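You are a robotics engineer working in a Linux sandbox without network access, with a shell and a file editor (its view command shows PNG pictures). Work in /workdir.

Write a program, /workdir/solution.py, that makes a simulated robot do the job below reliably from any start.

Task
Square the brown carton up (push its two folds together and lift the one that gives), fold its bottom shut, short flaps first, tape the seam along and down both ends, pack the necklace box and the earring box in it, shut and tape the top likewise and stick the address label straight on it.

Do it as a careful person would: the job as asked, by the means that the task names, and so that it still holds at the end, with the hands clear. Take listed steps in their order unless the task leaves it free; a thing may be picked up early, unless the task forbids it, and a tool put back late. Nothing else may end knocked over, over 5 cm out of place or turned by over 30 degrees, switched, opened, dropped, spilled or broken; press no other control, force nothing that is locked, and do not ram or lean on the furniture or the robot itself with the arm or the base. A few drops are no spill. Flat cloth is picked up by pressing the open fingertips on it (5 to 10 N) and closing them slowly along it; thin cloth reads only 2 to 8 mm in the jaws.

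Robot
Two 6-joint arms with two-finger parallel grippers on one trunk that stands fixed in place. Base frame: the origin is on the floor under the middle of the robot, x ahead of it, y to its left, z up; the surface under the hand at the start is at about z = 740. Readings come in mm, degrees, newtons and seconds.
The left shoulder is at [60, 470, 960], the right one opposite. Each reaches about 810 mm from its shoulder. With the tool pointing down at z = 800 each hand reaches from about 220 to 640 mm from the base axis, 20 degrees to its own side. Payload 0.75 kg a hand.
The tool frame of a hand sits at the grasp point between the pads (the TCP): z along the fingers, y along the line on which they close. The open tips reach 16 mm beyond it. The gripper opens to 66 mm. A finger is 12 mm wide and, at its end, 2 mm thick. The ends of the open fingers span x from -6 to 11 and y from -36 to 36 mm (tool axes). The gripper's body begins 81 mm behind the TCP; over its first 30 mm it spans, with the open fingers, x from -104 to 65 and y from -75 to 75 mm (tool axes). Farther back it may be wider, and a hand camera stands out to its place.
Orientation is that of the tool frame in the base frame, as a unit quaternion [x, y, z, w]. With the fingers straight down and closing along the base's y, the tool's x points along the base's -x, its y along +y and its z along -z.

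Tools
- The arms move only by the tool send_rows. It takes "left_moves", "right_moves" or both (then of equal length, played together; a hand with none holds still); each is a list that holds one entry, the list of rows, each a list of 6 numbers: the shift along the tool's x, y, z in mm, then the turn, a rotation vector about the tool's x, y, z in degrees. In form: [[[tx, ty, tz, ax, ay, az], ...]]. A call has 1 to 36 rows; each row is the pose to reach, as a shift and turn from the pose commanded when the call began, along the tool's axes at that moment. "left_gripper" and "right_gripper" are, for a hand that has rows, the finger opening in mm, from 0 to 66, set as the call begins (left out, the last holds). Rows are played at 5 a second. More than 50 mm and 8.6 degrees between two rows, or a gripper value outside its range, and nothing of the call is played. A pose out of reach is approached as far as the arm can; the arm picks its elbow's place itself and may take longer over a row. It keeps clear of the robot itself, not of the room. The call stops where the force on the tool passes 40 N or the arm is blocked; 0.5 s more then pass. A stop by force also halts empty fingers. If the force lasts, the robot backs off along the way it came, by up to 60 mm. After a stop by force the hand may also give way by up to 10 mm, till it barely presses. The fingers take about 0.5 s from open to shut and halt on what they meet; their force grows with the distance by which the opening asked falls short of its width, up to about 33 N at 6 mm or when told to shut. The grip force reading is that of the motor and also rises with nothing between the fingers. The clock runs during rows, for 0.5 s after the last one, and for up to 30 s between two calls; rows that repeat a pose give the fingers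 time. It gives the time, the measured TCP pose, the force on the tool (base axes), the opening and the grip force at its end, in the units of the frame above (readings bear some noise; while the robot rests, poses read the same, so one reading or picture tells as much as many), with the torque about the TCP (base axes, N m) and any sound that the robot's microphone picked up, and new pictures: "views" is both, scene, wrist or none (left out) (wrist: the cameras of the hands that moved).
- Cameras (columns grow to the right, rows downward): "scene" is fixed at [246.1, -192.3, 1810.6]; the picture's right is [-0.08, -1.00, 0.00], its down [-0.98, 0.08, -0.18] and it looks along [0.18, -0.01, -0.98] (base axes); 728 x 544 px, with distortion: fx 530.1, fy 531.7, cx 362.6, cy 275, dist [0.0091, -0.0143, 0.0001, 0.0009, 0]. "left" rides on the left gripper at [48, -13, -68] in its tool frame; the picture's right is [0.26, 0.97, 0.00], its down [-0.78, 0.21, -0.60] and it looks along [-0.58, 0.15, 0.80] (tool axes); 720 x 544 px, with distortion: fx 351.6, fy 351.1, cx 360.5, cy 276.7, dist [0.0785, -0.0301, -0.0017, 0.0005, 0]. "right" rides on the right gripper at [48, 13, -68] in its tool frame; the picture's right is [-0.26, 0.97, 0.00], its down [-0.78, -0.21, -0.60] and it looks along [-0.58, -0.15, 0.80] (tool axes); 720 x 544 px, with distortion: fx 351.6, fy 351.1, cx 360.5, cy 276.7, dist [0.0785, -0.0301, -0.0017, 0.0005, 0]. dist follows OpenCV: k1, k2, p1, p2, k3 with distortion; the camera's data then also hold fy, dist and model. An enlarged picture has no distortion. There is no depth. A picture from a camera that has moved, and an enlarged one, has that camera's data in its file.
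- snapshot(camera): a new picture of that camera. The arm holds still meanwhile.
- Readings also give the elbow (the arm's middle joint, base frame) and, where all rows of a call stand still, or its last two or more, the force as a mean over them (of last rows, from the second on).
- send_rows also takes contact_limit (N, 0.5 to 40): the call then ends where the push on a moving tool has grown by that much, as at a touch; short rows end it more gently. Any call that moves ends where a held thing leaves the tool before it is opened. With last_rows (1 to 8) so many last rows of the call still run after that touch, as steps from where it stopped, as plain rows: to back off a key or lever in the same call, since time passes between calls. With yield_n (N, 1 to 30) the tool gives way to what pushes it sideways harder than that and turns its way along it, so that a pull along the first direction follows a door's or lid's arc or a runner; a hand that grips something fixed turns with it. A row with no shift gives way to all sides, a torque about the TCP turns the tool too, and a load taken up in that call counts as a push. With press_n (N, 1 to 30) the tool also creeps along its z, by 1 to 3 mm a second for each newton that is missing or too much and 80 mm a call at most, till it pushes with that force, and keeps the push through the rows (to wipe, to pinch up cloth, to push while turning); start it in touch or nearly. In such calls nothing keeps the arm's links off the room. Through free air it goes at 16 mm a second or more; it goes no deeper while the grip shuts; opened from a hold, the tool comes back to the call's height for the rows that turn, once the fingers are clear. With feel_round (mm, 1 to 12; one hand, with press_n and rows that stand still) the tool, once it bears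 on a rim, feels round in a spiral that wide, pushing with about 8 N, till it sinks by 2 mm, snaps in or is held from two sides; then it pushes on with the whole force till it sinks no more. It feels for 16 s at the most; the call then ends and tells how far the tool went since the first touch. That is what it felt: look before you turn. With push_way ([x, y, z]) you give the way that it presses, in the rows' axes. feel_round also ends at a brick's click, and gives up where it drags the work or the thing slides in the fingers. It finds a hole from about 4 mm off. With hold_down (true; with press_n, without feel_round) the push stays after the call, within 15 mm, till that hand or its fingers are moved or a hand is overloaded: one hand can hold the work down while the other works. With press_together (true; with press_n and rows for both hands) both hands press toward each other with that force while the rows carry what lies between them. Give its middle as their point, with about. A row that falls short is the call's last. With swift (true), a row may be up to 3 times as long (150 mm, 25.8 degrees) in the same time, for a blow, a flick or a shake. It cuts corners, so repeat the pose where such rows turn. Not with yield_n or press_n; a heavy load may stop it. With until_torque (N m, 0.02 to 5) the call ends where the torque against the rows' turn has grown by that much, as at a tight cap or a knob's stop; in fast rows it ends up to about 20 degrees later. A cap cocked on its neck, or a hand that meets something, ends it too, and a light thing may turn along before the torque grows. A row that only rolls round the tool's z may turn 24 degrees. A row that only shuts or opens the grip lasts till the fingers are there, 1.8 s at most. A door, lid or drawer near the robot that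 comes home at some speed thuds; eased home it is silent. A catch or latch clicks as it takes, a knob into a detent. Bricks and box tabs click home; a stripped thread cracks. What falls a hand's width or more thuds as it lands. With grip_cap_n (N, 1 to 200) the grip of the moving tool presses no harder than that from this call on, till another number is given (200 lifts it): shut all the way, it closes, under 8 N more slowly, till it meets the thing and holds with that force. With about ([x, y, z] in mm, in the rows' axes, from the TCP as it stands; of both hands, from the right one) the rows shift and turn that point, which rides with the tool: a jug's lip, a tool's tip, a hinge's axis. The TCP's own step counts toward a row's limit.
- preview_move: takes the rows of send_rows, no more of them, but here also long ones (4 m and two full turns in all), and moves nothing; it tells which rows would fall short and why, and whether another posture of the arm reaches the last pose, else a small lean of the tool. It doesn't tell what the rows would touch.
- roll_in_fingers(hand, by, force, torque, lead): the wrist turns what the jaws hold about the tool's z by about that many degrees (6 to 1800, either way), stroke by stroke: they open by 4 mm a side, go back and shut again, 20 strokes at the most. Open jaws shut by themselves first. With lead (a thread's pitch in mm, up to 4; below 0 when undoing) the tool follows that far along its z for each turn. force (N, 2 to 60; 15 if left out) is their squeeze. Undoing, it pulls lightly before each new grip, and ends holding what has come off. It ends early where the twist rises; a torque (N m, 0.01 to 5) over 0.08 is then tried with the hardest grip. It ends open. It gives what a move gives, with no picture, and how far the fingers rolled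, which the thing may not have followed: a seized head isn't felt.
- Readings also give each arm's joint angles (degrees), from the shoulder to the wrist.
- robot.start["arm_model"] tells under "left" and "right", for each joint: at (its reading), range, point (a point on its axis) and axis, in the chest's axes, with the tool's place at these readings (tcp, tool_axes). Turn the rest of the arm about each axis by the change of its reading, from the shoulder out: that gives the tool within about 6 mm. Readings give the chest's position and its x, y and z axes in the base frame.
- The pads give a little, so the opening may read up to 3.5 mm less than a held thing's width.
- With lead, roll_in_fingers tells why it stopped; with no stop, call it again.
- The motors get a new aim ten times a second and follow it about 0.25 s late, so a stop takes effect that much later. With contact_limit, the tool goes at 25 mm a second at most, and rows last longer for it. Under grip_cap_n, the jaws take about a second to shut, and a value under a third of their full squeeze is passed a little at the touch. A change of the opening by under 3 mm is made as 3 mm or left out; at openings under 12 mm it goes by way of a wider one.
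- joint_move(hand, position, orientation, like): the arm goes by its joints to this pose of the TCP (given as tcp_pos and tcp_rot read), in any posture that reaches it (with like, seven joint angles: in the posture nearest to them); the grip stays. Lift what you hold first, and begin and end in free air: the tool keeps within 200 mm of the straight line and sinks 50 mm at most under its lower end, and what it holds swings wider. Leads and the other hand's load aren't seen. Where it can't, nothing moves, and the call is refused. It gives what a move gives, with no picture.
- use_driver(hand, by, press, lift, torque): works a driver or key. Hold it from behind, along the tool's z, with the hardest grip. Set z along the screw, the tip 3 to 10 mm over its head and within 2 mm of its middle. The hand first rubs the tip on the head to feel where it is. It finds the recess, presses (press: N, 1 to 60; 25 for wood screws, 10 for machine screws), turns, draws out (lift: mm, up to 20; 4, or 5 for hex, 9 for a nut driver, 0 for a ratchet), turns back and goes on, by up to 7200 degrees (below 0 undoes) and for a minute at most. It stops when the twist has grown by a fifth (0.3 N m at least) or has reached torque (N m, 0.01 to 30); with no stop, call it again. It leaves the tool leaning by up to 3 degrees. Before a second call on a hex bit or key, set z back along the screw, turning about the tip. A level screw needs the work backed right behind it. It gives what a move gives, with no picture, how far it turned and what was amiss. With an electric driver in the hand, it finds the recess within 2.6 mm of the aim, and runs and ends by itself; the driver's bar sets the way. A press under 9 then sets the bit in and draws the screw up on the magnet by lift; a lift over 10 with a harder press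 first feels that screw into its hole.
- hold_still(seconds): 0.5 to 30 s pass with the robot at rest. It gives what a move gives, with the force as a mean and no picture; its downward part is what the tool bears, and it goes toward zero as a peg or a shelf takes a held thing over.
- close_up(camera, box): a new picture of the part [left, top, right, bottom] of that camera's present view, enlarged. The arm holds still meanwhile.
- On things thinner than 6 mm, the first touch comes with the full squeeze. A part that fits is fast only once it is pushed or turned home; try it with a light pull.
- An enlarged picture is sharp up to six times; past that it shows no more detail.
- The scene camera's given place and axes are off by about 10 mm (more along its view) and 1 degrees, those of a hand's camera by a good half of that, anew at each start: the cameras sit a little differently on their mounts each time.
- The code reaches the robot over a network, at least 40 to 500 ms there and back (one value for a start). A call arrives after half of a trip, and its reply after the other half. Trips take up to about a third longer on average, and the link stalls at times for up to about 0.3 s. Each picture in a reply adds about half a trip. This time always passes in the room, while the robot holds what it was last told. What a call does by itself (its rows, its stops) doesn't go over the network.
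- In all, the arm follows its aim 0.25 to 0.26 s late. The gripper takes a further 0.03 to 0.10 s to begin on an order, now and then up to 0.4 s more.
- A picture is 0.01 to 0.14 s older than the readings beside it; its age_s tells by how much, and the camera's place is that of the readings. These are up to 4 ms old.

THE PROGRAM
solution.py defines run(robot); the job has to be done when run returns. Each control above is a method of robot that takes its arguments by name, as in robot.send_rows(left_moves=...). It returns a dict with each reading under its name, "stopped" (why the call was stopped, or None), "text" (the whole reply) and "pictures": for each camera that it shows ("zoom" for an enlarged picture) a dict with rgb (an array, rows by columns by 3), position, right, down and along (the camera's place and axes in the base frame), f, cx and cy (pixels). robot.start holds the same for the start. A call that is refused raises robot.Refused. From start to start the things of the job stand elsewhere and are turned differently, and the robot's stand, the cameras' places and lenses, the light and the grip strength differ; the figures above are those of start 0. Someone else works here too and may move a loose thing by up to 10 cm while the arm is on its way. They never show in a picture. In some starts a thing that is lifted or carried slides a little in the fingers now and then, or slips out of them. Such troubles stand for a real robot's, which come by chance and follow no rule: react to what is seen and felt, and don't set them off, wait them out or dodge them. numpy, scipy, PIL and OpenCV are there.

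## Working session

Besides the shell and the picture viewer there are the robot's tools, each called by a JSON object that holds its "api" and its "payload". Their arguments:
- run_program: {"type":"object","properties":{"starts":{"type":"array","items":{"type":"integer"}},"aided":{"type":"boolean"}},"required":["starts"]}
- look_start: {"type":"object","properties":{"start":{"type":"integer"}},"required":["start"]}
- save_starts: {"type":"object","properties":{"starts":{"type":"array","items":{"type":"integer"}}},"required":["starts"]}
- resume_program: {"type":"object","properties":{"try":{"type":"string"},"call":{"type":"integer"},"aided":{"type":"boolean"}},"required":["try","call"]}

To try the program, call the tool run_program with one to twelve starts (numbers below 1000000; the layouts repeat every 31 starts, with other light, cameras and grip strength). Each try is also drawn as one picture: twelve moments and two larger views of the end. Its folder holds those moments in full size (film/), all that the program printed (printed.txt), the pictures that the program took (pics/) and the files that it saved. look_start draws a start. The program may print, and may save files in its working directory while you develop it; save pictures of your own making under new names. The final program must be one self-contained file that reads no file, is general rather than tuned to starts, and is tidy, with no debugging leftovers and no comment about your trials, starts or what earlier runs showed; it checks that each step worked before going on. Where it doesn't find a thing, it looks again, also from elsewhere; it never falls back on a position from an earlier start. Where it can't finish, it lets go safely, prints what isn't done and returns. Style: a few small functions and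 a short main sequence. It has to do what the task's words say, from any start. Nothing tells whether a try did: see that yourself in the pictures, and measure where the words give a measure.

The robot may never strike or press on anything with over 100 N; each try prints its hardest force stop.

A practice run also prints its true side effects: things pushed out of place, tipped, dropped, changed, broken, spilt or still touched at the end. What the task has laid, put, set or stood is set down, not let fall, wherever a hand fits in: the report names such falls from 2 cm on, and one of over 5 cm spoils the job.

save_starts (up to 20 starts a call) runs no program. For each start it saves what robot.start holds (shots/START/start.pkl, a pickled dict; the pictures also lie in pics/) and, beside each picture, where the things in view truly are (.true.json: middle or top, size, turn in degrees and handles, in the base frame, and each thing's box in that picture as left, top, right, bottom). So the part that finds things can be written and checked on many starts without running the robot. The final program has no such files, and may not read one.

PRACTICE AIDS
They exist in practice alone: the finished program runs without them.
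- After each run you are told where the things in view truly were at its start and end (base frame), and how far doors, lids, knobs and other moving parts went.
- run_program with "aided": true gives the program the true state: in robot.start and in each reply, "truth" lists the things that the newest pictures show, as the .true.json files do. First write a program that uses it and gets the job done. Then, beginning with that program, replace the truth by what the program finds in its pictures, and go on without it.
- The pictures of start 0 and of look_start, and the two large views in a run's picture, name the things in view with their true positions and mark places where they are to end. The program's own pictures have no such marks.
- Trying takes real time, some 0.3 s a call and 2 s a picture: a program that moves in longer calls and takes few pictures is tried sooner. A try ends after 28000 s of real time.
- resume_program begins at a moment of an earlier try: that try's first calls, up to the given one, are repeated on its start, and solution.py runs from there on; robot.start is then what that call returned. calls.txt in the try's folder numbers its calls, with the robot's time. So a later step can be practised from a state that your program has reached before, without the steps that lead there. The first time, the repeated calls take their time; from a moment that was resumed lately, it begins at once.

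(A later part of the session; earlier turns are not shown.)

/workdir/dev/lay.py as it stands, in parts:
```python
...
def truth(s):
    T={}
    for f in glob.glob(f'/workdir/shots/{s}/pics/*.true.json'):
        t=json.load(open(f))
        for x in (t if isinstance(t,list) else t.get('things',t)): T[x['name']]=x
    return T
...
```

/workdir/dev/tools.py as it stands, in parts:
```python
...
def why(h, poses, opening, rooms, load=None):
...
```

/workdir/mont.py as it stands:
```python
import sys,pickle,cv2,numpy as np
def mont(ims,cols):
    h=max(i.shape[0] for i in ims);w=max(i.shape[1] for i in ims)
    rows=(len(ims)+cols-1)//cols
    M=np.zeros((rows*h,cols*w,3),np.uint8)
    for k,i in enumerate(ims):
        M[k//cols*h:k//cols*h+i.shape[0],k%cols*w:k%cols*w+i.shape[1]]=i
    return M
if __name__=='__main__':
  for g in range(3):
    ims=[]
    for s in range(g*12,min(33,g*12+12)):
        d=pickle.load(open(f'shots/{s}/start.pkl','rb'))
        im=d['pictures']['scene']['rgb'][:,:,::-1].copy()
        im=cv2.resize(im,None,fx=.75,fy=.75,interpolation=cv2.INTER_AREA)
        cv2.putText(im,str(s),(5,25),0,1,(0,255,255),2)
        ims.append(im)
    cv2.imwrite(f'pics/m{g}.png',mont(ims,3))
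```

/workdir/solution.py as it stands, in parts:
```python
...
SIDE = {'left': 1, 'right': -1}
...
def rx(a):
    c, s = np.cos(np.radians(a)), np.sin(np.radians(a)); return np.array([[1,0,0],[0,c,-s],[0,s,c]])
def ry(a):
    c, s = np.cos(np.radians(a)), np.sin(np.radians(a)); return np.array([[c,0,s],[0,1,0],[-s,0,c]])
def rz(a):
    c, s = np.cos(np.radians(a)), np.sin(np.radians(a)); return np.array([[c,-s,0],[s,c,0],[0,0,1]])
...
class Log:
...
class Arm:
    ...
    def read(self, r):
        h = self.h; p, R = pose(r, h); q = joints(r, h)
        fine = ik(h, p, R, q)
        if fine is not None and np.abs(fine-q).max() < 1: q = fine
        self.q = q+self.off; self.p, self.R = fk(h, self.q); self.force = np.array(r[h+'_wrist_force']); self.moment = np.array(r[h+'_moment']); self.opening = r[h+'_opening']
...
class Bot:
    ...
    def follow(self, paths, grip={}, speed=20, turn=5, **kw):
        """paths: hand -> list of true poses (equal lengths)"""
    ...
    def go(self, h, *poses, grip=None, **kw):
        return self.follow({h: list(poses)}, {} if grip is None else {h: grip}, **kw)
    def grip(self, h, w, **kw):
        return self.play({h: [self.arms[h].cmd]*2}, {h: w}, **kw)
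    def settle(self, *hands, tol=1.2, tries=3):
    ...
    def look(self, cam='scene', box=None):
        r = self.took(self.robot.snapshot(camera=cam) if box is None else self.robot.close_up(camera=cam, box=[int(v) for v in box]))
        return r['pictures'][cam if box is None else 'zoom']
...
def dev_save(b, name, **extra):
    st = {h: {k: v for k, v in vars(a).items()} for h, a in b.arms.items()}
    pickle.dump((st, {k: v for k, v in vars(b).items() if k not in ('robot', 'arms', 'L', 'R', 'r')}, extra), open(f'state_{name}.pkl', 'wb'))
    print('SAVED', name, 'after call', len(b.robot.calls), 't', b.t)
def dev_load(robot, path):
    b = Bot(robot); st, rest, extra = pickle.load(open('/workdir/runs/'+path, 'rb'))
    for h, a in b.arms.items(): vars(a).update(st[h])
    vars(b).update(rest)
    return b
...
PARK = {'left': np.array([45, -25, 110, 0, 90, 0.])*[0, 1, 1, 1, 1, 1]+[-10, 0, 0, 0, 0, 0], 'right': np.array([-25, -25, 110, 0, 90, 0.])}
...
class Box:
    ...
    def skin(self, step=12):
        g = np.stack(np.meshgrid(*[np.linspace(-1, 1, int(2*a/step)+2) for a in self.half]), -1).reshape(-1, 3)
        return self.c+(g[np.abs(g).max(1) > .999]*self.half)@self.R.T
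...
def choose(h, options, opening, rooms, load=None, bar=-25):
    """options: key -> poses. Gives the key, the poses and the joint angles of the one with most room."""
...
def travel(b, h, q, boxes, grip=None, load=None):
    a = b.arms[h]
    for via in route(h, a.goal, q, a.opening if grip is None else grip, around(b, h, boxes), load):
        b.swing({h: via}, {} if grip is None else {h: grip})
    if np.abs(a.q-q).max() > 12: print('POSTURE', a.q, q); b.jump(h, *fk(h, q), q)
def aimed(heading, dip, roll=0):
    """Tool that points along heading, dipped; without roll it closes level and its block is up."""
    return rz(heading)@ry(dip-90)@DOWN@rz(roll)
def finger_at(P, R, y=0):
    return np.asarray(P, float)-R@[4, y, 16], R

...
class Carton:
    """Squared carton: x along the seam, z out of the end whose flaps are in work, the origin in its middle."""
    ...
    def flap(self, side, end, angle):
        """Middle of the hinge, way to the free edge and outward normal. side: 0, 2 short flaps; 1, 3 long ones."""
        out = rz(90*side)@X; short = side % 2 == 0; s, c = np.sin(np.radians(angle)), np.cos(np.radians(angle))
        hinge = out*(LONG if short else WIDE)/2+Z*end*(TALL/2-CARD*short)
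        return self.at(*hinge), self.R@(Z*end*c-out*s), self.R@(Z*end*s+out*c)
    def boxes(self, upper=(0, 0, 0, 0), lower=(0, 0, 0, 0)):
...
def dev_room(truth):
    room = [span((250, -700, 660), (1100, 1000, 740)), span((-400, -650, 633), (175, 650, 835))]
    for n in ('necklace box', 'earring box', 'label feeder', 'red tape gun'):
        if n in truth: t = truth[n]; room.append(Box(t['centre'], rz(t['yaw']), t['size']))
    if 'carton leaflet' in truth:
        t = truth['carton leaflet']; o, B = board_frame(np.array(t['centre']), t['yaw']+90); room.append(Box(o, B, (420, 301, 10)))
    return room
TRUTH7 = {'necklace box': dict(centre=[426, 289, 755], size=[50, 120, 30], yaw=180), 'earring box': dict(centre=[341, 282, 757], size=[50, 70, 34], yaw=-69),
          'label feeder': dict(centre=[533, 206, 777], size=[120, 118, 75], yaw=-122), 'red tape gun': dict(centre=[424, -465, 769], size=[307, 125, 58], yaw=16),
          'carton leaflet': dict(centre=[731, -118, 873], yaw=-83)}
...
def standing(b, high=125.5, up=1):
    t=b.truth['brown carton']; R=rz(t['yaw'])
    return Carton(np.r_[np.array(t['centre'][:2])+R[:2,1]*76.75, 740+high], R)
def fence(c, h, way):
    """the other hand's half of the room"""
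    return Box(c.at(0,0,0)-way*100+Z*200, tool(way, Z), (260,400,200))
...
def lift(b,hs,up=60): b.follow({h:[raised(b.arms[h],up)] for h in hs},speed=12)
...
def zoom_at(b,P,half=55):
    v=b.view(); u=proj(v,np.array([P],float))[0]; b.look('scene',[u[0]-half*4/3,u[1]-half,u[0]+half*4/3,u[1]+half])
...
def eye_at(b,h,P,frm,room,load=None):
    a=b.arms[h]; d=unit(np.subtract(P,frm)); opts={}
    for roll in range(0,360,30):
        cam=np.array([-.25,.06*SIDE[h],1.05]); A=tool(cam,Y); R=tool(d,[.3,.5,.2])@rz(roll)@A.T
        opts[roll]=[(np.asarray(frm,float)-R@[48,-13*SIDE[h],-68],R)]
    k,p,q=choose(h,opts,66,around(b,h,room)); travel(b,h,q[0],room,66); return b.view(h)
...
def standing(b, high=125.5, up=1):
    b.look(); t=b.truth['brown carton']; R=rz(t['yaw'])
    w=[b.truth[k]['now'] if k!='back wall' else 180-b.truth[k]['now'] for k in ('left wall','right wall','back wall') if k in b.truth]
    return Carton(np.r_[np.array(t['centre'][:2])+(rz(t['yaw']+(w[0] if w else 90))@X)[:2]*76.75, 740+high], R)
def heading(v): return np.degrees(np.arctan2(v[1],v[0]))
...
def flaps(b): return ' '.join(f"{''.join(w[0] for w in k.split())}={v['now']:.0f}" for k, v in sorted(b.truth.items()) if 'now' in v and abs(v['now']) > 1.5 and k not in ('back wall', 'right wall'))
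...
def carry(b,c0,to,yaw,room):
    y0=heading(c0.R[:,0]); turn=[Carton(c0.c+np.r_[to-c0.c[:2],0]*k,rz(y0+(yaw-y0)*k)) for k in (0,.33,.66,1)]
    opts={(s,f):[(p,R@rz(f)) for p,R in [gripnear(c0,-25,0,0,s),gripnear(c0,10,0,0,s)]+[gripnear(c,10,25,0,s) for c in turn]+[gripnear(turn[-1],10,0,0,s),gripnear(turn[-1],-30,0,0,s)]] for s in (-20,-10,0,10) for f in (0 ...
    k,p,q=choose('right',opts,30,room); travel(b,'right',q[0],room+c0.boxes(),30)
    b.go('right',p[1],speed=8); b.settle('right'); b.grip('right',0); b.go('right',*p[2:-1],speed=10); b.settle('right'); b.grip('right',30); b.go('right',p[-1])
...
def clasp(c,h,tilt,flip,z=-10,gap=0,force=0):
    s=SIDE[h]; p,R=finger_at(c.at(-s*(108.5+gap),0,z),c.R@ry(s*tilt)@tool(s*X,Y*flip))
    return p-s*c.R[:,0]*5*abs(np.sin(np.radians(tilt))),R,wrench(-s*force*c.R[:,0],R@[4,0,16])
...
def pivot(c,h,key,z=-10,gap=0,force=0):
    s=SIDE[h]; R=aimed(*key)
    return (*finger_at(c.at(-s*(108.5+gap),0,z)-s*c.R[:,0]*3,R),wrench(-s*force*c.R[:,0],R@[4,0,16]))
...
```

View /workdir/runs/073_start7/film/03_536s.png

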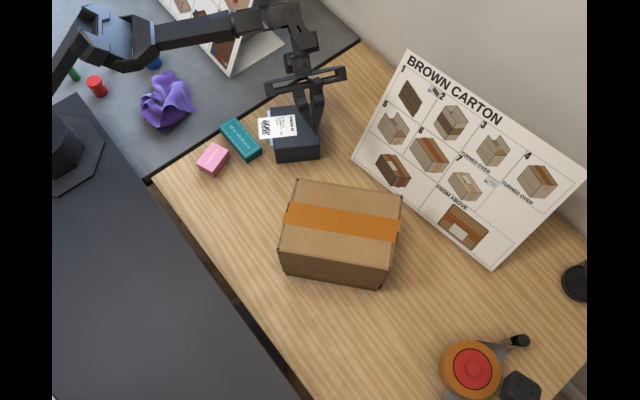

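```bash
cd /workdir && cat > dev/k5.py <<'E'
def flips(c,way):
    out=[]
    for d,l in ((0,0),(0,15),(20,18),(45,20),(70,40),(90,60),(110,50),(135,35),(160,30),(180,25),(180,0)):
        s,co=np.sin(np.radians(d)),np.cos(np.radians(d))
        out.append((d,Carton(np.r_[c.c[:2],740+max(125.5*co,-54*co)+78.5*s+l],c.R@rx(way*d))))
    return out
def grasp_at(h,key,d,c,**kw):
    return pivot(c,h,key,z=-13,**kw) if h=='left' else clasp(c,h,key[0]*np.cos(np.radians(d))**3,key[1],z=-13,**kw)
def turn_plan(c,room,dips):
    y=heading(c.R[:,0])
    keys={'left':[(y,dip,roll) for dip in dips for roll in (0,180)],'right':[(t,f) for t in (15,) for f in (1,-1)]}
    for way in (1,-1):
        steps=flips(c,way); plans={}
        try:
            for h in SIDE:
                opts={k:[grasp_at(h,k,*s,gap=g)[:2] for s,g in [(steps[0],30)]+[(s,0) for s in steps]+[(steps[-1],30)]] for k in keys[h]}
                rooms=[room+s.boxes([90]*4) for d,s in steps[:1]+steps+steps[-1:]]
                plans[h]=choose(h,opts,66*(h=='right'),rooms,bar=-30)
            return steps,plans
        except RuntimeError as e: print(way,e)
def turn_over(b,c,room,rep,dips,F=12):
    steps,plans=turn_plan(c,room,dips)
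    for h,(k,p,q) in plans.items(): travel(b,h,q[0],room+c.boxes([90]*4),66*(h=='right'))
    at=lambda part,**kw:{h:[grasp_at(h,k,*s,**kw) for s in part] for h,(k,p,q) in plans.items()}
    b.follow(at(steps[:1],gap=3),speed=6); b.follow(at(steps[:1],force=F),speed=6); rep('clasp')
    for i,j in ((1,2),(2,4),(4,6),(6,8),(8,10),(10,11)): b.follow(at(steps[i:j],force=F),speed=10,turn=4); rep(steps[j-1][0])
    b.follow(at(steps[-1:]),speed=6); b.follow(at(steps[-1:],gap=30),speed=8); rep('free'); return steps[-1][1]
E
cat > dev/e45.py <<'E'
def run(robot):
    robot=Log(robot); b=dev_load(robot,'073_start7/state_square.pkl'); room=dev_room(TRUTH7)
    c=standing(b)
    def rep(t):
        b.look(); w=[b.truth.get(k+' wall',{}).get('centre') for k in ('left','right')]; k=b.truth['brown carton']
        print(t,k['centre'],k['tilt'],'tips-walls',[(a.p+a.R@[4,0,16]-x).round() for a,x in zip((b.L,b.R),w) if x],'e',(b.L.p-b.L.aim[0]).round(),(b.R.p-b.R.aim[0]).round())
    c=turn_over(b,c,room,rep,(13,)); print(c.c,c.R[:,0],flaps(b)); dev_save(b,'turned')
E
./mk k1 k2 k3 k4 k5 e45; cat > /tmp/t.py <<'E'
exec(open('/workdir/solution.py').read()); exec(open('/workdir/dev/tools.py').read())
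c=Carton((409,-58,865.5),rz(-86)); room=dev_room(TRUTH7)
for dips in ((13,),(60,)):
    r=turn_plan(c,room,dips)
for way in (1,-1):
  for f in (1,-1):
    print(way,f); steps=flips(c,way); why('right',[grasp_at('right',(15,f),*s)[:2] for s in steps[::2]],66,[room+s.boxes([90]*4) for d,s in steps[::2]])
E
python3 /tmp/t.py
```

```text
   choose left [-86.  13.   0.] score -8 [ 29.  36. 115. -67. -63.  27.] [ 29.  44. 113. -64. -65.  22.]
   choose right [15  1] score -4 [ 10.  37. 113.  87.  74.  31.] [  10.   43.  111.   89.   74. -153.]
   choose left [-86.  60.   0.] score -2 [ 40.  26.  97.  34.  40. -68.] [ 40.  31.  99.  39.  35. -75.]
   choose right [15  1] score -4 [ 10.  37. 113.  87.  74.  31.] [  10.   43.  111.   89.   74. -153.]
1 1
   [ 418. -184.  853.] [  14.   37.  112.  -89.  -72. -148.] gap 18.0 box 7 of 19
   [ 422. -183.  890.] [  14.   32.  115.  -84.  -72. -167.] gap 18.0 box 7 of 19
   [ 433. -181.  891.] [ 13.  41. 108. -82. -85. 141.] gap 18.0 box 7 of 19
   [ 434. -181.  888.] [ 13.  42. 107. -83. -85. 101.] gap 18.0 box 7 of 19
   [ 425. -182.  867.] [ 14.  39. 107. -92. -77.  55.] gap 18.0 box 7 of 19
   [ 418. -182.  815.] [ 14.  44. 110. -87. -72.  27.] gap 18.0 box 7 of 19
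1 -1
   [ 418. -182.  861.] [ 14.  36. 112. -89. -72.  33.] gap 18.0 box 7 of 19
   [ 420. -182.  897.] [ 14.  31. 116. -84. -72.  14.] gap 18.0 box 7 of 19
   [ 426. -182.  894.] [ 13.  40. 110. -82. -85. -40.] gap 18.0 box 7 of 19
   [ 426. -182.  885.] [ 13.  41. 109. -83. -86. -80.] gap 18.0 box 7 of 19
   [ 422. -183.  859.] [  13.   40.  107.  -92.  -77. -126.] gap 18.0 box 7 of 19
   [ 418. -184.  807.] [  14.   45.  110.  -87.  -72. -154.] gap -25.0 box 0 of 19
-1 1
   [ 418. -184.  853.] [  14.   37.  112.  -89.  -72. -148.] gap 18.0 box 7 of 19
   [ 413. -184.  890.] [  14.   34.  110.  -93.  -77. -123.] gap 18.0 box 7 of 19
   [ 402. -183.  891.] [ 14.  38. 115. -82. -86. -83.] gap 18.0 box 7 of 19
   [ 402. -183.  888.] [ 14.  38. 116. -81. -85. -44.] gap 18.0 box 7 of 19
   [ 411. -183.  867.] [ 15.  35. 117. -82. -73.   8.] gap 18.0 box 7 of 19
   [ 418. -182.  815.] [ 14.  44. 110. -87. -72.  27.] gap 18.0 box 7 of 19
-1 -1
   [ 418. -182.  861.] [ 14.  36. 112. -89. -72.  33.] gap 18.0 box 7 of 19
   [ 416. -182.  897.] [ 14.  33. 110. -93. -77.  58.] gap 18.0 box 7 of 19
   [ 409. -183.  894.] [ 14.  38. 113. -82. -86.  98.] gap 18.0 box 7 of 19
   [ 409. -183.  885.] [ 14.  39. 114. -81. -85. 136.] gap 18.0 box 7 of 19
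   [ 414. -184.  859.] [  14.   36.  116.  -82.  -73. -173.] gap 18.0 box 7 of 19
   [ 418. -184.  807.] [  14.   45.  110.  -87.  -72. -154.] gap -25.0 box 0 of 19
```

{"api": "resume_program", "payload": {"try": "073_start7", "call": 254, "aided": true}}

```text
start 7: the program ran to its end; ended at 628 s after 23 calls; force stops 0; side effects: none; picture: runs/078_start7/film.png
truly, at the start (base frame, mm): brown carton middle [415.0, -60.0, 742.0], turned -89.0 degrees; necklace box middle [366.0, 119.0, 755.0], turned -120.0 degrees; brown carton inside top [371.0, -61.0, 818.0], turned -89.0 degrees; earring box middle [341.0, 282.0, 757.0], turned -69.0 degrees; address label middle [501.0, 226.0, 815.0], turned -122.0 degrees; label feeder middle [533.0, 206.0, 777.0], turned -122.0 degrees; brown carton left bottom flap middle [330.0, -32.0, 748.0], turned to 0.0 degrees (shut 90.0, open 0.0); brown carton front bottom flap middle [327.0, -62.0, 742.0], turned to 0.0 degrees (shut 90.0, open 0.0); brown carton left wall middle [415.0, -30.0, 748.0], turned to 2.0 degrees (shut 90.0, open 0.0); brown carton back bottom flap middle [330.0, -212.0, 751.0], turned to 0.0 degrees (shut 90.0, open 0.0); brown carton back wall middle [419.0, -210.0, 751.0], turned to 178.0 degrees (shut 90.0, open 0.0); brown carton left top flap middle [500.0, -28.0, 748.0], turned to 0.0 degrees (shut 90.0, open 0.0); brown carton front top flap middle [504.0, -58.0, 742.0], turned to 0.0 degrees (shut 90.0, open 0.0); brown carton back top flap middle [508.0, -208.0, 751.0], turned to 0.0 degrees (shut 90.0, open 0.0); duster middle [336.0, 502.0, 760.0], its own corners [[322.0, 521.0, 741.0], [285.0, 430.0, 746.0], [390.0, 440.0, 741.0], [392.0, 612.0,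 741.0]], 18% lying open
truly, at the end (base frame, mm): brown carton middle [490.0, -50.0, 792.0], turned -88.0 degrees; necklace box middle [426.0, 289.0, 755.0], turned 180.0 degrees; brown carton inside top [413.0, -53.0, 748.0], turned -88.0 degrees; earring box middle [341.0, 282.0, 757.0], turned -69.0 degrees; address label middle [501.0, 226.0, 815.0], turned -122.0 degrees; brown carton left wall middle [409.0, 51.0, 792.0], turned to 87.5 degrees (shut 90.0, open 0.0); brown carton right wall middle [417.0, -163.0, 792.0], turned to 87.5 degrees (shut 90.0, open 0.0); brown carton left top flap middle [409.0, 50.0, 877.0], turned to 1.1 degrees (shut 90.0, open 0.0); brown carton right top flap middle [417.0, -163.0, 877.0], turned to -0.0 degrees (shut 90.0, open 0.0); brown carton right bottom flap middle [414.0, -124.0, 746.0], turned to 90.3 degrees (shut 90.0, open 0.0); brown carton left bottom flap middle [412.0, 13.0, 746.0], turned to 90.0 degrees (shut 90.0, open 0.0); brown carton back wall middle [337.0, -62.0, 792.0], turned to 92.5 degrees (shut 90.0, open 0.0); brown carton front bottom flap middle [452.0, -51.0, 742.0], turned to 90.2 degrees (shut 90.0, open 0.0); brown carton back bottom flap middle [375.0, -60.0, 742.0], turned to 90.3 degrees (shut 90.0, open 0.0); label feeder middle [533.0, 206.0, 777.0], turned -122.0 degrees; brown carton front top flap middle [489.0, -50.0, 881.0], turned to 1.1 degrees (shut 90.0, open 0.0)
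truly, parts that move: brown carton left bottom flap turns from 90 (shut) to 0 (open) degrees: 0 at the start, 0 to 90.6 on the way, 90 at the end; brown carton front bottom flap turns from 90 (shut) to 0 (open) degrees: 0 at the start, 0 to 90.2 on the way, 90.2 at the end; brown carton left wall turns from 90 (shut) to 0 (open) degrees: 2 at the start, 2 to 87.5 on the way, 87.5 at the end; brown carton back bottom flap turns from 90 (shut) to 0 (open) degrees: 0 at the start, 0 to 90.3 on the way, 90.3 at the end; brown carton back wall turns from 90 (shut) to 0 (open) degrees: 178 at the start, 92.5 to 178 on the way, 92.5 at the end; brown carton left top flap turns from 90 (shut) to 0 (open) degrees: 0 at the start, 0 to 1.1 on the way, 1.1 at the end; brown carton front top flap turns from 90 (shut) to 0 (open) degrees: 0 at the start, 0 to 1.1 on the way, 1.1 at the end; brown carton back top flap turns from 90 (shut) to 0 (open) degrees: 0 at the start, 0 to 1.1 on the way, 1.1 at the end
   choose left [-86.  13.   0.] score -8 [ 29.  36. 115. -67. -63.  27.] [ 29.  44. 113. -64. -65.  22.]
   choose right [15  1] score -5 [ 10.  37. 113.  87.  74.  31.] [  10.   43.  111.   89.   74. -154.]
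clasp [336.0, -61.0, 867.0] 90 tips-walls [array([ -1.,   2., -15.]), array([ -1.,  -7., -13.])] e [ 1. -1. -0.] [ 4. -2.  1.]
0 [335.0, -62.0, 882.0] 89 tips-walls [array([ -1.,   2., -15.]), array([ -1.,  -7., -14.])] e [ 1. -1.  2.] [ 4. -3.  1.]
45 [360.0, -58.0, 851.0] 45 tips-walls [array([  4.,   3., -12.]), array([ 8., -7., -8.])] e [ 0.  0. -2.] [ 4. -3.  3.]
90 [418.0, -51.0, 805.0] 1 tips-walls [array([ 5.,  3., -6.]), array([10., -8.,  1.])] e [ 3.  1. -0.] [ 3. -3.  3.]
135 [463.0, -47.0, 814.0] 39 tips-walls [array([ 2.,  2., -1.]), array([10., -9., 11.])] e [ 3.  2. -0.] [ 2. -3.  2.]
180 [478.0, -47.0, 794.0] 65 tips-walls [array([-2.,  1., -0.]), array([  8., -10.,  20.])] e [3. 1. 2.] [ 4. -2.  7.]
180 [489.0, -50.0, 796.0] 83 tips-walls [array([-5.,  1., -0.]), array([ 0., -7., 11.])] e [4. 0. 1.] [ 1. -2.  5.]
free [490.0, -50.0, 792.0] 90 tips-walls [array([-8., 30., 16.]), array([  3., -35.,  15.])] e [ 2. -1.  1.] [1. 0. 0.]
[408.7 -59.1 794. ] [ 0.1 -1.   0. ] bbf=90 fbf=90 lbf=90 lw=88 rbf=90
SAVED turned after call 23 t 627.8
```

```bash
cd /workdir
cut -c1-200 runs/047*/printed.txt | head -20; cut -c1-200 runs/048*/printed.txt | head -30; python3 - <<'E'
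import json
for t in json.load(open('/workdir/shots/7/pics/000_scene.true.json'))['things']:
    if 'flap' not in t['name'] and 'wall' not in t['name']: print(t)
E
```

```text
   choose right 0 score 29 [ 69.  20.  94. -16.  61.  75.] [ 61.  26.  85. -15.  62.  66.]
231s pushed: [475, -58, 742] y-90 t0 lw=90 Le[ 3 -2 1] Re[-2 1 -3]
   choose right [20 10 -1] score 0 [  79.   37.  116. -109.   81.   65.] [ 35.  34.  55.   8.  85. -56.]
245s grip: [475, -58, 742] y-90 t0 bbf=2 lw=90 Le[ 3 -2 3] Re[ 1 -2 -2]
245s : L[ 303 510 1087] e[ 2.8 -2. 3. ] F[3 2 0] R[363 -80 894] e[ 1. -2.3 -1.5] F[-5 -8 6] o2.5
250s 45: [381, -85, 883] y-89 t46 lw=89 Le[ 3 -2 3] Re[-2 1 -5]
252s 90: [337, -115, 914] y-90 t88 bbf=-2 lw=89 Le[ 3 -2 4] Re[ 0 1 -3]
255s down: [335, -116, 867] y-89 t89 lw=89 Le[ 3 -2 4] Re[-1 0 -1]
257s loose: [335, -116, 866] y-89 t90 lw=89 Le[ 2 -2 4] Re[-2 -1 -1]
259s free: [335, -116, 866] y-89 t90 lw=89 Le[ 2 -2 4] Re[ 0 1 -2]
[ 410.  -120.   865.5] {'back wall': [489.0, -117.0, 866.0], 'right wall': [413.0, -223.0, 866.0], 'left wall': [411.0, -10.0, 866.0]}
SAVED stand after call 22 t 259.4
   choose right [0 0] score 26 [ 52.  18.  75.   0.  88. 141.] [43. 11. 83.  0. 86. 83.]
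277s turned: [369, -190, 866] y-40 t90 lw=89 Le[ 2 -2 4] Re[ 0 -1 0]
[ 418.3 -131.2  865.5]
SAVED stand40 after call 8 t 277.4
   choose left [  0  45 -90] score -2 [ 71.  19.  91. -39.  36. 146.] [ 65.  43.  61. -16.  49. 123.]
   choose right [-20  60  90] score -5 [ 17.  41.  47.  29.  98. -10.] [32. 34. 72. 10. 73. -1.]
295s 30: [367, -190, 866] y-40 t90 lbf=28 lw=89 rbf=26 Le[-5 -2 2] Re[ 5 -6 2]
298s 90: [367, -190, 866] y-40 t90 lbf=85 lw=89 rbf=86 Le[-5 -4 4] Re[ 2 -2 3]
300s 135: [367, -189, 866] y-40 t90 btf=2 lbf=125 lw=89 rbf=130 Le[ 1 -3 7] Re[-5 4 0]
303s off: [367, -188, 866] y-41 t90 lbf=66 lw=89 rbf=69 Le[-2 -2 2] Re[-2 1 -1]
[ 417.4 -130.1  865.5]
SAVED short after call 20 t 303.4
   choose left [ 40  35 180] score 11 [ 39.  44.  54.  53.  55. 106.] [ 49.  51.  45.  36.  53. 124.]
   choose right [20 35 90] score 12 [ 23. -11. 136.  76.  38. -13.] [ 32.   8. 118.  61.  29.   5.]
320s 30: [383, -169, 866] y-46 t90 bbf=7 fbf=7 ftf=-3 lbf=66 lw=90 rbf=69 Le[38 28 -4] Re[-5 -2 -2]
322s 45: [390, -159, 866] y-49 t90 bbf=7 btf=2 fbf=7 ftf=-4 lbf=67 lw=90 rbf=69 Le[58 41 4] Re[-7 -2 -1]
STOP 323.6 stopped in row 5 (left hand): the arm was blocked; the commanded pose  []
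326s 90: [404, -151, 866] y-50 t90 bbf=6 btf=3 fbf=2 lbf=66 lw=90 rbf=69 Le[0 0 0] Re[0 0 0]
STOP 329.1 stopped in row 9 (left hand): the force on the tool passed its limit a []
331s off: [409, -145, 874] y-42 t81 bbf=2 fbf=4 lbf=66 lw=90 rbf=69 Le[ 1 1 -2] Re[0 0 0]
[460.4 -88.  865.5]
SAVED long after call 37 t 331.1
{'name': 'brown carton', 'centre': [415.0, -60.0, 742.0], 'size': [210.0, 101.0, 4.0], 'yaw': -89.0, 'tilt': 0, 'foot_top_z': [740.0, 743.0]}
{'name': 'necklace box', 'centre': [366.0, 119.0, 755.0], 'size': [50.0, 120.0, 30.0], 'yaw': -120.0, 'tilt': 0, 'foot_top_z': [740.0, 770.0], 'box': [313, 265, 321, 286]}
{'name': 'brown carton inside', 'top': [371.0, -61.0, 818.0], 'size': [198.0, 138.0], 'yaw': -89.0}
{'name': 'earring box', 'centre': [341.0, 282.0, 757.0], 'size': [50.0, 70.0, 34.0], 'yaw': -69.0, 'tilt': 0, 'foot_top_z': [740.0, 774.0], 'box': [195, 192, 243, 240]}
{'name': 'address label', 'centre': [501.0, 226.0, 815.0], 'size': [60.0, 90.0, 0.0], 'yaw': -122.0, 'tilt': 0, 'foot_top_z': [814.0, 816.0], 'box': [279, 156, 334, 190]}
{'name': 'label feeder', 'centre': [533.0, 206.0, 777.0], 'size': [120.0, 118.0, 75.0], 'yaw': -122.0, 'tilt': 0, 'foot_top_z': [740.0, 815.0], 'box': [292, 141, 365, 223]}
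{'name': 'duster', 'centre': [336.0, 502.0, 760.0], 'corners': [[292.0, 544.0, 763.0], [285.0, 430.0, 746.0], [390.0, 440.0, 741.0], [392.0, 612.0, 741.0]], 'top_z': 809.0, 'own_corners': [[322.0, 521.0, 741.0], [285.0, 430.0, 746.0], [390.0, 440.0, 741.0], [392.0, 612.0, 741.0]], 'lies_open': 0.18, 'box': [120, 95, 192, 183]}
```

View /workdir/runs/078_start7/film.png

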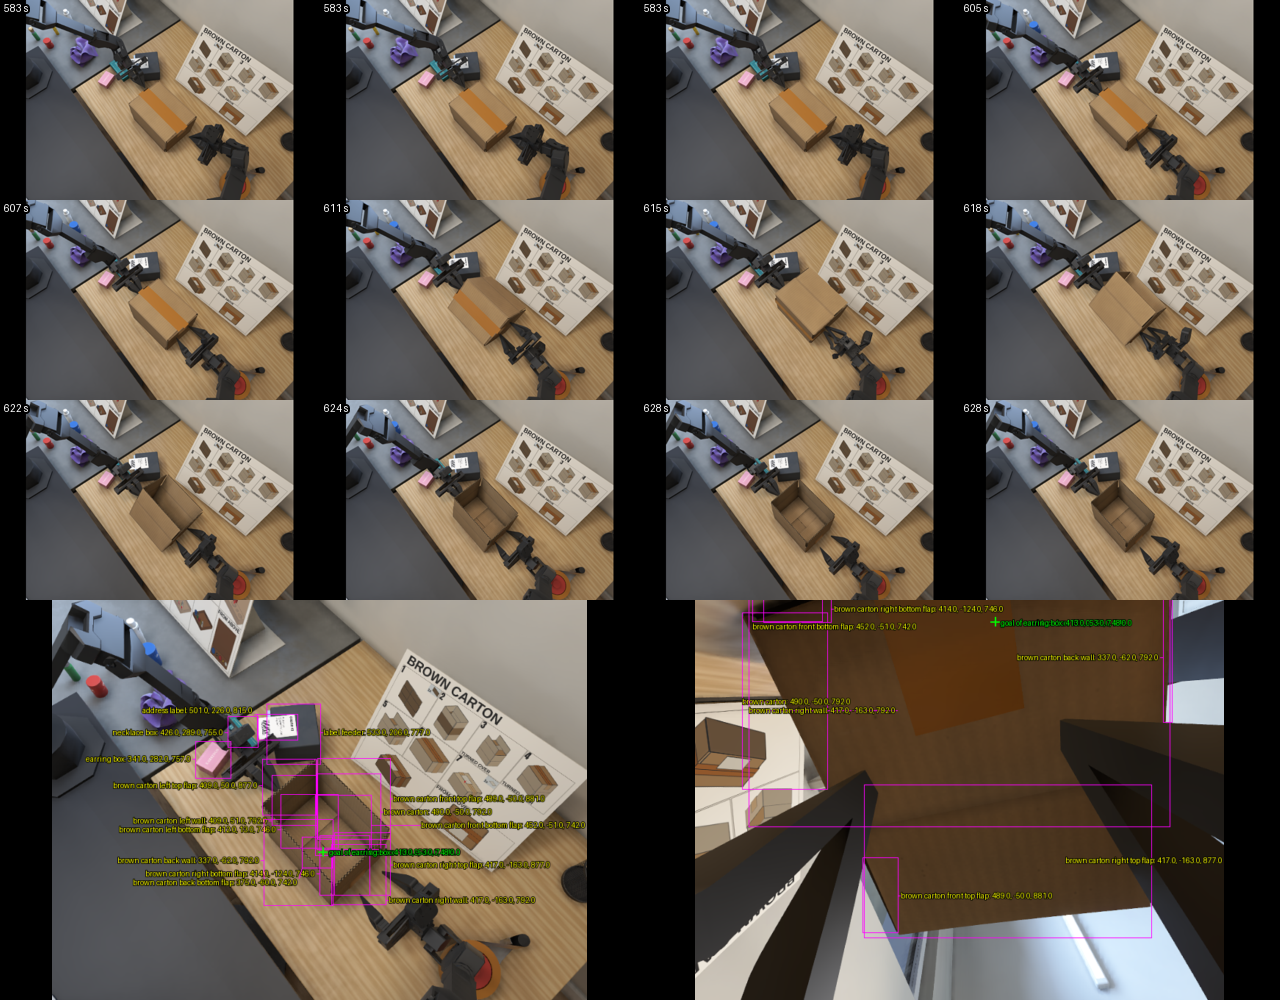

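```bash
cd /workdir && cat > dev/k6.py <<'E'
def upright_box(b):
    b.look(); t=b.truth['brown carton']; w=[b.truth[k]['now'] if k!='back wall' else 180-b.truth[k]['now'] for k in ('left wall','right wall','back wall') if k in b.truth]
    return Carton(np.r_[np.array(t['centre'][:2])+(rz(t['yaw']-(w[0] if w else 90))@X)[:2]*76.75, 794], rz(t['yaw']))
def spread_plan(c,h,side,room,angles=(0,-15,-30,-48)):
    out=c.R@rz(90*side)@X; inward=heading(-out); opts={}
    def spot(th,gap,r,x):
        hinge,way,normal=c.flap(side,1,th); return hinge+r*way-gap*normal+c.R[:,0]*x
    def state(th):
        a=[0,0,0,0]; a[side]=th; return a
    for head in (-90,-60,-30,0,30,60,90):
        for dip in (55,65,75):
            for roll in (0,90,180,-90):
                R=aimed(inward+head,dip,roll)
                opts[head,dip,roll]=[finger_at(spot(0,22,105,0),R),finger_at(spot(0,22,58,0),R)]+[finger_at(spot(th,8,58,0),R) for th in angles[1:]]
    return choose(h,opts,0,[room+c.boxes(state(th),[None]*4)+[fence(c,h,out)] for th in (0,)+angles])
def spread(b,c,room,rep):
    plans={h:spread_plan(c,h,s,room) for h,s in (('left',1),('right',3))}
    for h,(k,poses,qs) in plans.items(): travel(b,h,qs[0],room+c.boxes(lower=[None]*4),0)
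    b.follow({h:p[1][1:] for h,p in plans.items()},speed=8); rep('spread')
    b.follow({h:[(p[1][-1][0]-c.R[:,1]*SIDE[h]*12+Z*50,p[1][-1][1])] for h,p in plans.items()},speed=10); rep('off')
def pack(b,c,t,side,room,rep,lam=16,lean_=16):
    high=t['size'][2]; item=Box(t['centre'],rz(t['yaw']),t['size']); top=item.c+Z*(high/2-1)
    opts={f:[(top-rz(t['yaw']+f)@X*4+Z*dz,aimed(t['yaw']+f,90-lam)) for dz in (70,0)] for f in (90,-90)}
    k,p,q=choose('left',opts,66,room+c.boxes([0,-12,0,-12],[None]*4)); travel(b,'left',q[0],room+[item]+c.boxes([0,-12,0,-12],[None]*4),66)
    b.go('left',(p[1][0]+Z*25,p[1][1])); b.settle('left'); b.go('left',p[1],speed=8); b.grip('left',0); rep('grip'); b.go('left',p[0]); rep('up')
    load=(item.skin(20)-p[1][0])@p[1][1]
    R=c.R@rx(side*lean_)@aimed(0,90-lam); down=c.at(-5,side*25,-47+25*np.sin(np.radians(lean_))+high*np.cos(np.radians(lean_)))
    way=[(down+Z*dz,R) for dz in (185,100,40,0)]
    k,p,q=choose('left',{0:way},50,room+c.boxes([0,-12,0,-12],[None]*4)); travel(b,'left',q[0],room+c.boxes([0,-12,0,-12],[None]*4),load=load)
    b.go('left',p[1]); b.settle('left'); rep('mouth'); b.go('left',*p[2:],speed=8); rep('down'); b.grip('left',60); rep('loose'); b.go('left',(down-R[:,2]*15,R),p[2],p[0],speed=10); rep('out')
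E
cat > dev/e46.py <<'E'
def run(robot):
    robot=Log(robot); b=dev_load(robot,'078_start7/state_turned.pkl'); room=dev_room(TRUTH7)
    lift(b,SIDE,60); c=upright_box(b); travel(b,'left',PARK['left'],room+c.boxes(lower=[None]*4))
    carry(b,c,np.array([420,-45]),-50,room); c=upright_box(b); print(c.c,heading(c.R[:,0]))
    def rep(t):
        n=upright_box(b); print(t,(c.R.T@(n.c-c.c))[:2].round(),round(heading(n.R[:,0])),' '.join(f for f in flaps(b).split() if 'bf' not in f),'Le',(c.R.T@(b.L.p-b.L.aim[0])).round(),b.L.opening,[((c.R.T@(b.truth[k]['centre']-n.c)).round(),b.truth[k]['tilt']) for k in names if k in b.truth])
    names=[]; spread(b,c,room,rep); travel(b,'right',PARK['right'],room+c.boxes(lower=[None]*4)); dev_save(b,'spread')
    left=dict(TRUTH7)
    for name,side in (('necklace box',1),('earring box',-1)):
        t=left.pop(name); names.append(name); c=upright_box(b); pack(b,c,t,side,dev_room(left),rep)
    dev_save(b,'packed'); room=dev_room(left)+c.boxes(lower=[None]*4); P=np.array([501,226,810.])
    for frm in ((400,290,830),(420,130,860)): eye_at(b,'left',P,frm,room)
    zoom_at(b,P,45)
E
./mk k1 k2 k3 k4 k6 e46; cat > /tmp/t.py <<'E'
exec(open('/workdir/solution.py').read()); exec(open('/workdir/dev/tools.py').read())
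c=Carton((420,-45,794),rz(-50)); room=dev_room(TRUTH7)
for h,s in (('left',1),('right',3)): spread_plan(c,h,s,room)
for side in (1,-1):
    R=c.R@rx(side*16)@aimed(0,74); down=c.at(-5,side*25,-47+7+29); print(R[:,2]@c.R)
    why('left',[(down+Z*dz,R) for dz in (185,100,40,0)],50,room+c.boxes([0,-12,0,-12],[None]*4))
E
python3 /tmp/t.py
```

```text
   choose left [ 60  55 -90] score 9 [43. 37. 61. 25. 56. 44.] [37. 42. 63. 30. 52. 33.]
   choose right [ 0 65 90] score 13 [ 53.  14.  94.  -7.  48. 106.] [ 55.   9. 114. -11.  33. 113.]
[ 0.3  0.3 -0.9]
   [436. -25. 968.] [ 58.  55.  21. -18.  89.   4.] gap 71.0 box 10 of 15
   [436. -25. 883.] [ 58.  52.  44. -19.  71.  10.] gap 20.0 box 12 of 15
   [436. -25. 823.] [ 58.  55.  49. -20.  63.  13.] gap 11.0 box 14 of 15
   [436. -25. 783.] [ 58.  59.  50. -21.  59.  15.] gap 3.0 box 14 of 15
[ 0.3 -0.3 -0.9]
   [398. -57. 968.] [53. 51. 29. 15. 83.  5.] gap 71.0 box 14 of 15
   [398. -57. 883.] [53. 50. 47. 16. 66.  1.] gap 20.0 box 12 of 15
   [398. -57. 823.] [53. 54. 52. 17. 58. -2.] gap 11.0 box 10 of 15
   [398. -57. 783.] [53. 57. 53. 18. 54. -4.] gap 3.0 box 10 of 15
```

{"api": "resume_program", "payload": {"try": "078_start7", "call": 277, "aided": true}}

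```text
start 7: the program crashed; ended at 701 s after 35 calls; force stops 0; side effects: necklace box is still touched; picture: runs/079_start7/film.png
truly, at the start (base frame, mm): brown carton middle [415.0, -60.0, 742.0], turned -89.0 degrees; necklace box middle [366.0, 119.0, 755.0], turned -120.0 degrees; brown carton inside top [371.0, -61.0, 818.0], turned -89.0 degrees; earring box middle [341.0, 282.0, 757.0], turned -69.0 degrees; address label middle [501.0, 226.0, 815.0], turned -122.0 degrees; label feeder middle [533.0, 206.0, 777.0], turned -122.0 degrees; brown carton left bottom flap middle [330.0, -32.0, 748.0], turned to 0.0 degrees (shut 90.0, open 0.0); brown carton front bottom flap middle [327.0, -62.0, 742.0], turned to 0.0 degrees (shut 90.0, open 0.0); brown carton left wall middle [415.0, -30.0, 748.0], turned to 2.0 degrees (shut 90.0, open 0.0); brown carton back bottom flap middle [330.0, -212.0, 751.0], turned to 0.0 degrees (shut 90.0, open 0.0); brown carton back wall middle [419.0, -210.0, 751.0], turned to 178.0 degrees (shut 90.0, open 0.0); brown carton left top flap middle [500.0, -28.0, 748.0], turned to 0.0 degrees (shut 90.0, open 0.0); brown carton front top flap middle [504.0, -58.0, 742.0], turned to 0.0 degrees (shut 90.0, open 0.0); brown carton back top flap middle [508.0, -208.0, 751.0], turned to 0.0 degrees (shut 90.0, open 0.0); duster middle [336.0, 502.0, 760.0], its own corners [[322.0, 521.0, 741.0], [285.0, 430.0, 746.0], [390.0, 440.0, 741.0], [392.0, 612.0, 741.0]], 18% lying open
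truly, at the end (base frame, mm): brown carton middle [478.0, 5.0, 792.0], turned -50.0 degrees; necklace box middle [425.0, 289.0, 822.0], turned 179.0 degrees; brown carton inside top [420.0, -44.0, 748.0], turned -50.0 degrees; earring box middle [341.0, 282.0, 757.0], turned -69.0 degrees; address label middle [501.0, 226.0, 815.0], turned -122.0 degrees; label feeder middle [533.0, 206.0, 777.0], turned -122.0 degrees; duster middle [336.0, 502.0, 760.0], its own corners [[322.0, 521.0, 741.0], [285.0, 430.0, 746.0], [390.0, 440.0, 741.0], [392.0, 612.0, 741.0]], 18% lying open; brown carton left top flap middle [353.0, 34.0, 877.0], turned to 1.1 degrees (shut 90.0, open 0.0); brown carton left wall middle [353.0, 35.0, 792.0], turned to 87.5 degrees (shut 90.0, open 0.0); brown carton front top flap middle [486.0, 11.0, 880.0], turned to -15.4 degrees (shut 90.0, open 0.0); brown carton left bottom flap middle [379.0, 7.0, 746.0], turned to 90.0 degrees (shut 90.0, open 0.0); brown carton front bottom flap middle [449.0, -20.0, 742.0], turned to 90.2 degrees (shut 90.0, open 0.0); silver dip jar middle [385.0, 650.0, 770.0], turned -90.0 degrees; red tape gun middle [435.0, -461.0, 769.0], turned 17.0 degrees; brown carton back bottom flap middle [394.0, -74.0, 742.0], turned to 90.3 degrees (shut 90.0, open 0.0); brown carton back wall middle [365.0, -99.0, 792.0], turned to 92.5 degrees (shut 90.0, open 0.0)
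truly, parts that move: brown carton left bottom flap turns from 90 (shut) to 0 (open) degrees: 0 at the start, 0 to 90.6 on the way, 90 at the end; brown carton front bottom flap turns from 90 (shut) to 0 (open) degrees: 0 at the start, 0 to 90.2 on the way, 90.2 at the end; brown carton left wall turns from 90 (shut) to 0 (open) degrees: 2 at the start, 2 to 87.5 on the way, 87.5 at the end; brown carton back bottom flap turns from 90 (shut) to 0 (open) degrees: 0 at the start, 0 to 90.3 on the way, 90.3 at the end; brown carton back wall turns from 90 (shut) to 0 (open) degrees: 178 at the start, 92.5 to 178 on the way, 92.5 at the end; brown carton left top flap turns from 90 (shut) to 0 (open) degrees: 0 at the start, 0 to 1.1 on the way, 1.1 at the end; brown carton front top flap turns from 90 (shut) to 0 (open) degrees: 0 at the start, -36.5 to 1.1 on the way, -15.4 at the end; brown carton back top flap turns from 90 (shut) to 0 (open) degrees: 0 at the start, -37.4 to 1.1 on the way, -16.1 at the end
   choose right [0 0] score 27 [ 56.  29.  70.   0.  81. 144.] [ 51.  26.  74.   0.  80. 101.]
[425.4 -44.9 794. ] -50.0
   choose left [ 60  55 -90] score 9 [43. 38. 59. 25. 57. 44.] [36. 43. 61. 30. 53. 33.]
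   choose right [ 0 65 90] score 13 [ 52.  14.  93.  -7.  48. 105.] [ 54.   9. 113. -11.  33. 112.]
spread [-0.  1.] -50 btf=-37 ftf=-36 lw=88 Le [  3. -14.   3.] 0.0 []
off [-1. -4.] -50 btf=-16 ftf=-15 lw=88 Le [ 2. -0. -1.] 0.0 []
SAVED spread after call 23 t 685.2
   choose left 90 score 16 [ 18.  19. 111.  21.  47. -86.] [ 18.  29. 112.  26.  37. -92.]
grip [0. 0.] -50 ftf=-15 lw=88 Le [ 1. -0. -0.] 47.6 [(array([-254.,  220.,  -39.]), 0)]
up [0. 0.] -50 ftf=-15 lw=88 Le [-1. -1. -4.] 47.6 [(array([-255.,  219.,   27.]), 1)]
Traceback (most recent call last):
  File "solution.py", line 827, in run
    t=left.pop(name); names.append(name); c=upright_box(b); pack(b,c,t,side,dev_room(left),rep)
                                                            ~~~~^^^^^^^^^^^^^^^^^^^^^^^^^^^^^^^
  File "solution.py", line 816, in pack
    k,p,q=choose('left',{0:way},50,room+c.boxes([0,-12,0,-12],[None]*4)); travel(b,'left',q[0],room+c.boxes([0,-12,0,-12],[None]*4),load=load)
          ~~~~~~^^^^^^^^^^^^^^^^^^^^^^^^^^^^^^^^^^^^^^^^^^^^^^^^^^^^^^^^
  File "solution.py", line 434, in choose
    if best[1] is None: raise RuntimeError(f'the {h} hand has no way')
                        ^^^^^^^^^^^^^^^^^^^^^^^^^^^^^^^^^^^^^^^^^^^^^^
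RuntimeError: the left hand has no way
```

```bash
cd /workdir && python3 - <<'E'
s=open('dev/k6.py').read()
s=s.replace("way=[(down+Z*dz,R) for dz in (185,100,40,0)]","way=[(down+Z*185,R@ry(-14))]+[(down+Z*dz,R) for dz in (120,40,0)]")
open('dev/k6.py','w').write(s)
s=open('dev/e46.py').read()
i=s.index("    lift(b,SIDE,60)"); j=s.index("    def rep(t)")
s=s[:i]+"    c=upright_box(b)\n"+s[j:]
s=s.replace("078_start7/state_turned","079_start7/state_spread").replace("names=[]; spread(b,c,room,rep); travel(b,'right',PARK['right'],room+c.boxes(lower=[None]*4)); dev_save(b,'spread')","names=[]")
open('dev/e47.py','w').write(s)
E
./mk k1 k2 k3 k4 k6 e47; cat > /tmp/t.py <<'E'
exec(open('/workdir/solution.py').read()); exec(open('/workdir/dev/tools.py').read())
c=Carton((423,-49,794),rz(-50)); room=dev_room(TRUTH7)
for side in (1,-1):
    R=c.R@rx(side*16)@aimed(0,74); down=c.at(-5,side*25,-47+7+29); print((R@ry(-14))[:,2]@c.R)
    why('left',[(down+Z*185,R@ry(-14))]+[(down+Z*dz,R) for dz in (120,40,0)],50,room+c.boxes([0,-12,0,-12],[None]*4))
E
python3 /tmp/t.py
```

```text
[ 0.5  0.2 -0.8]
   [439. -29. 968.] [ 58.  38.  56. -21.  58.  11.] gap 70.0 box 12 of 15
   [439. -29. 903.] [ 58.  54.  37. -18.  76.   8.] gap 31.0 box 12 of 15
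   [439. -29. 823.] [ 58.  57.  46. -20.  64.  13.] gap 11.0 box 14 of 15
   [439. -29. 783.] [ 58.  60.  47. -20.  60.  14.] gap 3.0 box 14 of 15
[ 0.5 -0.2 -0.8]
   [401. -61. 968.] [54. 37. 59. 15. 54.  2.] gap 70.0 box 12 of 15
   [401. -61. 903.] [53. 51. 41. 15. 71.  2.] gap 31.0 box 12 of 15
   [401. -61. 823.] [53. 55. 49. 17. 60. -2.] gap 11.0 box 10 of 15
   [401. -61. 783.] [53. 59. 50. 18. 55. -3.] gap 3.0 box 10 of 15
```

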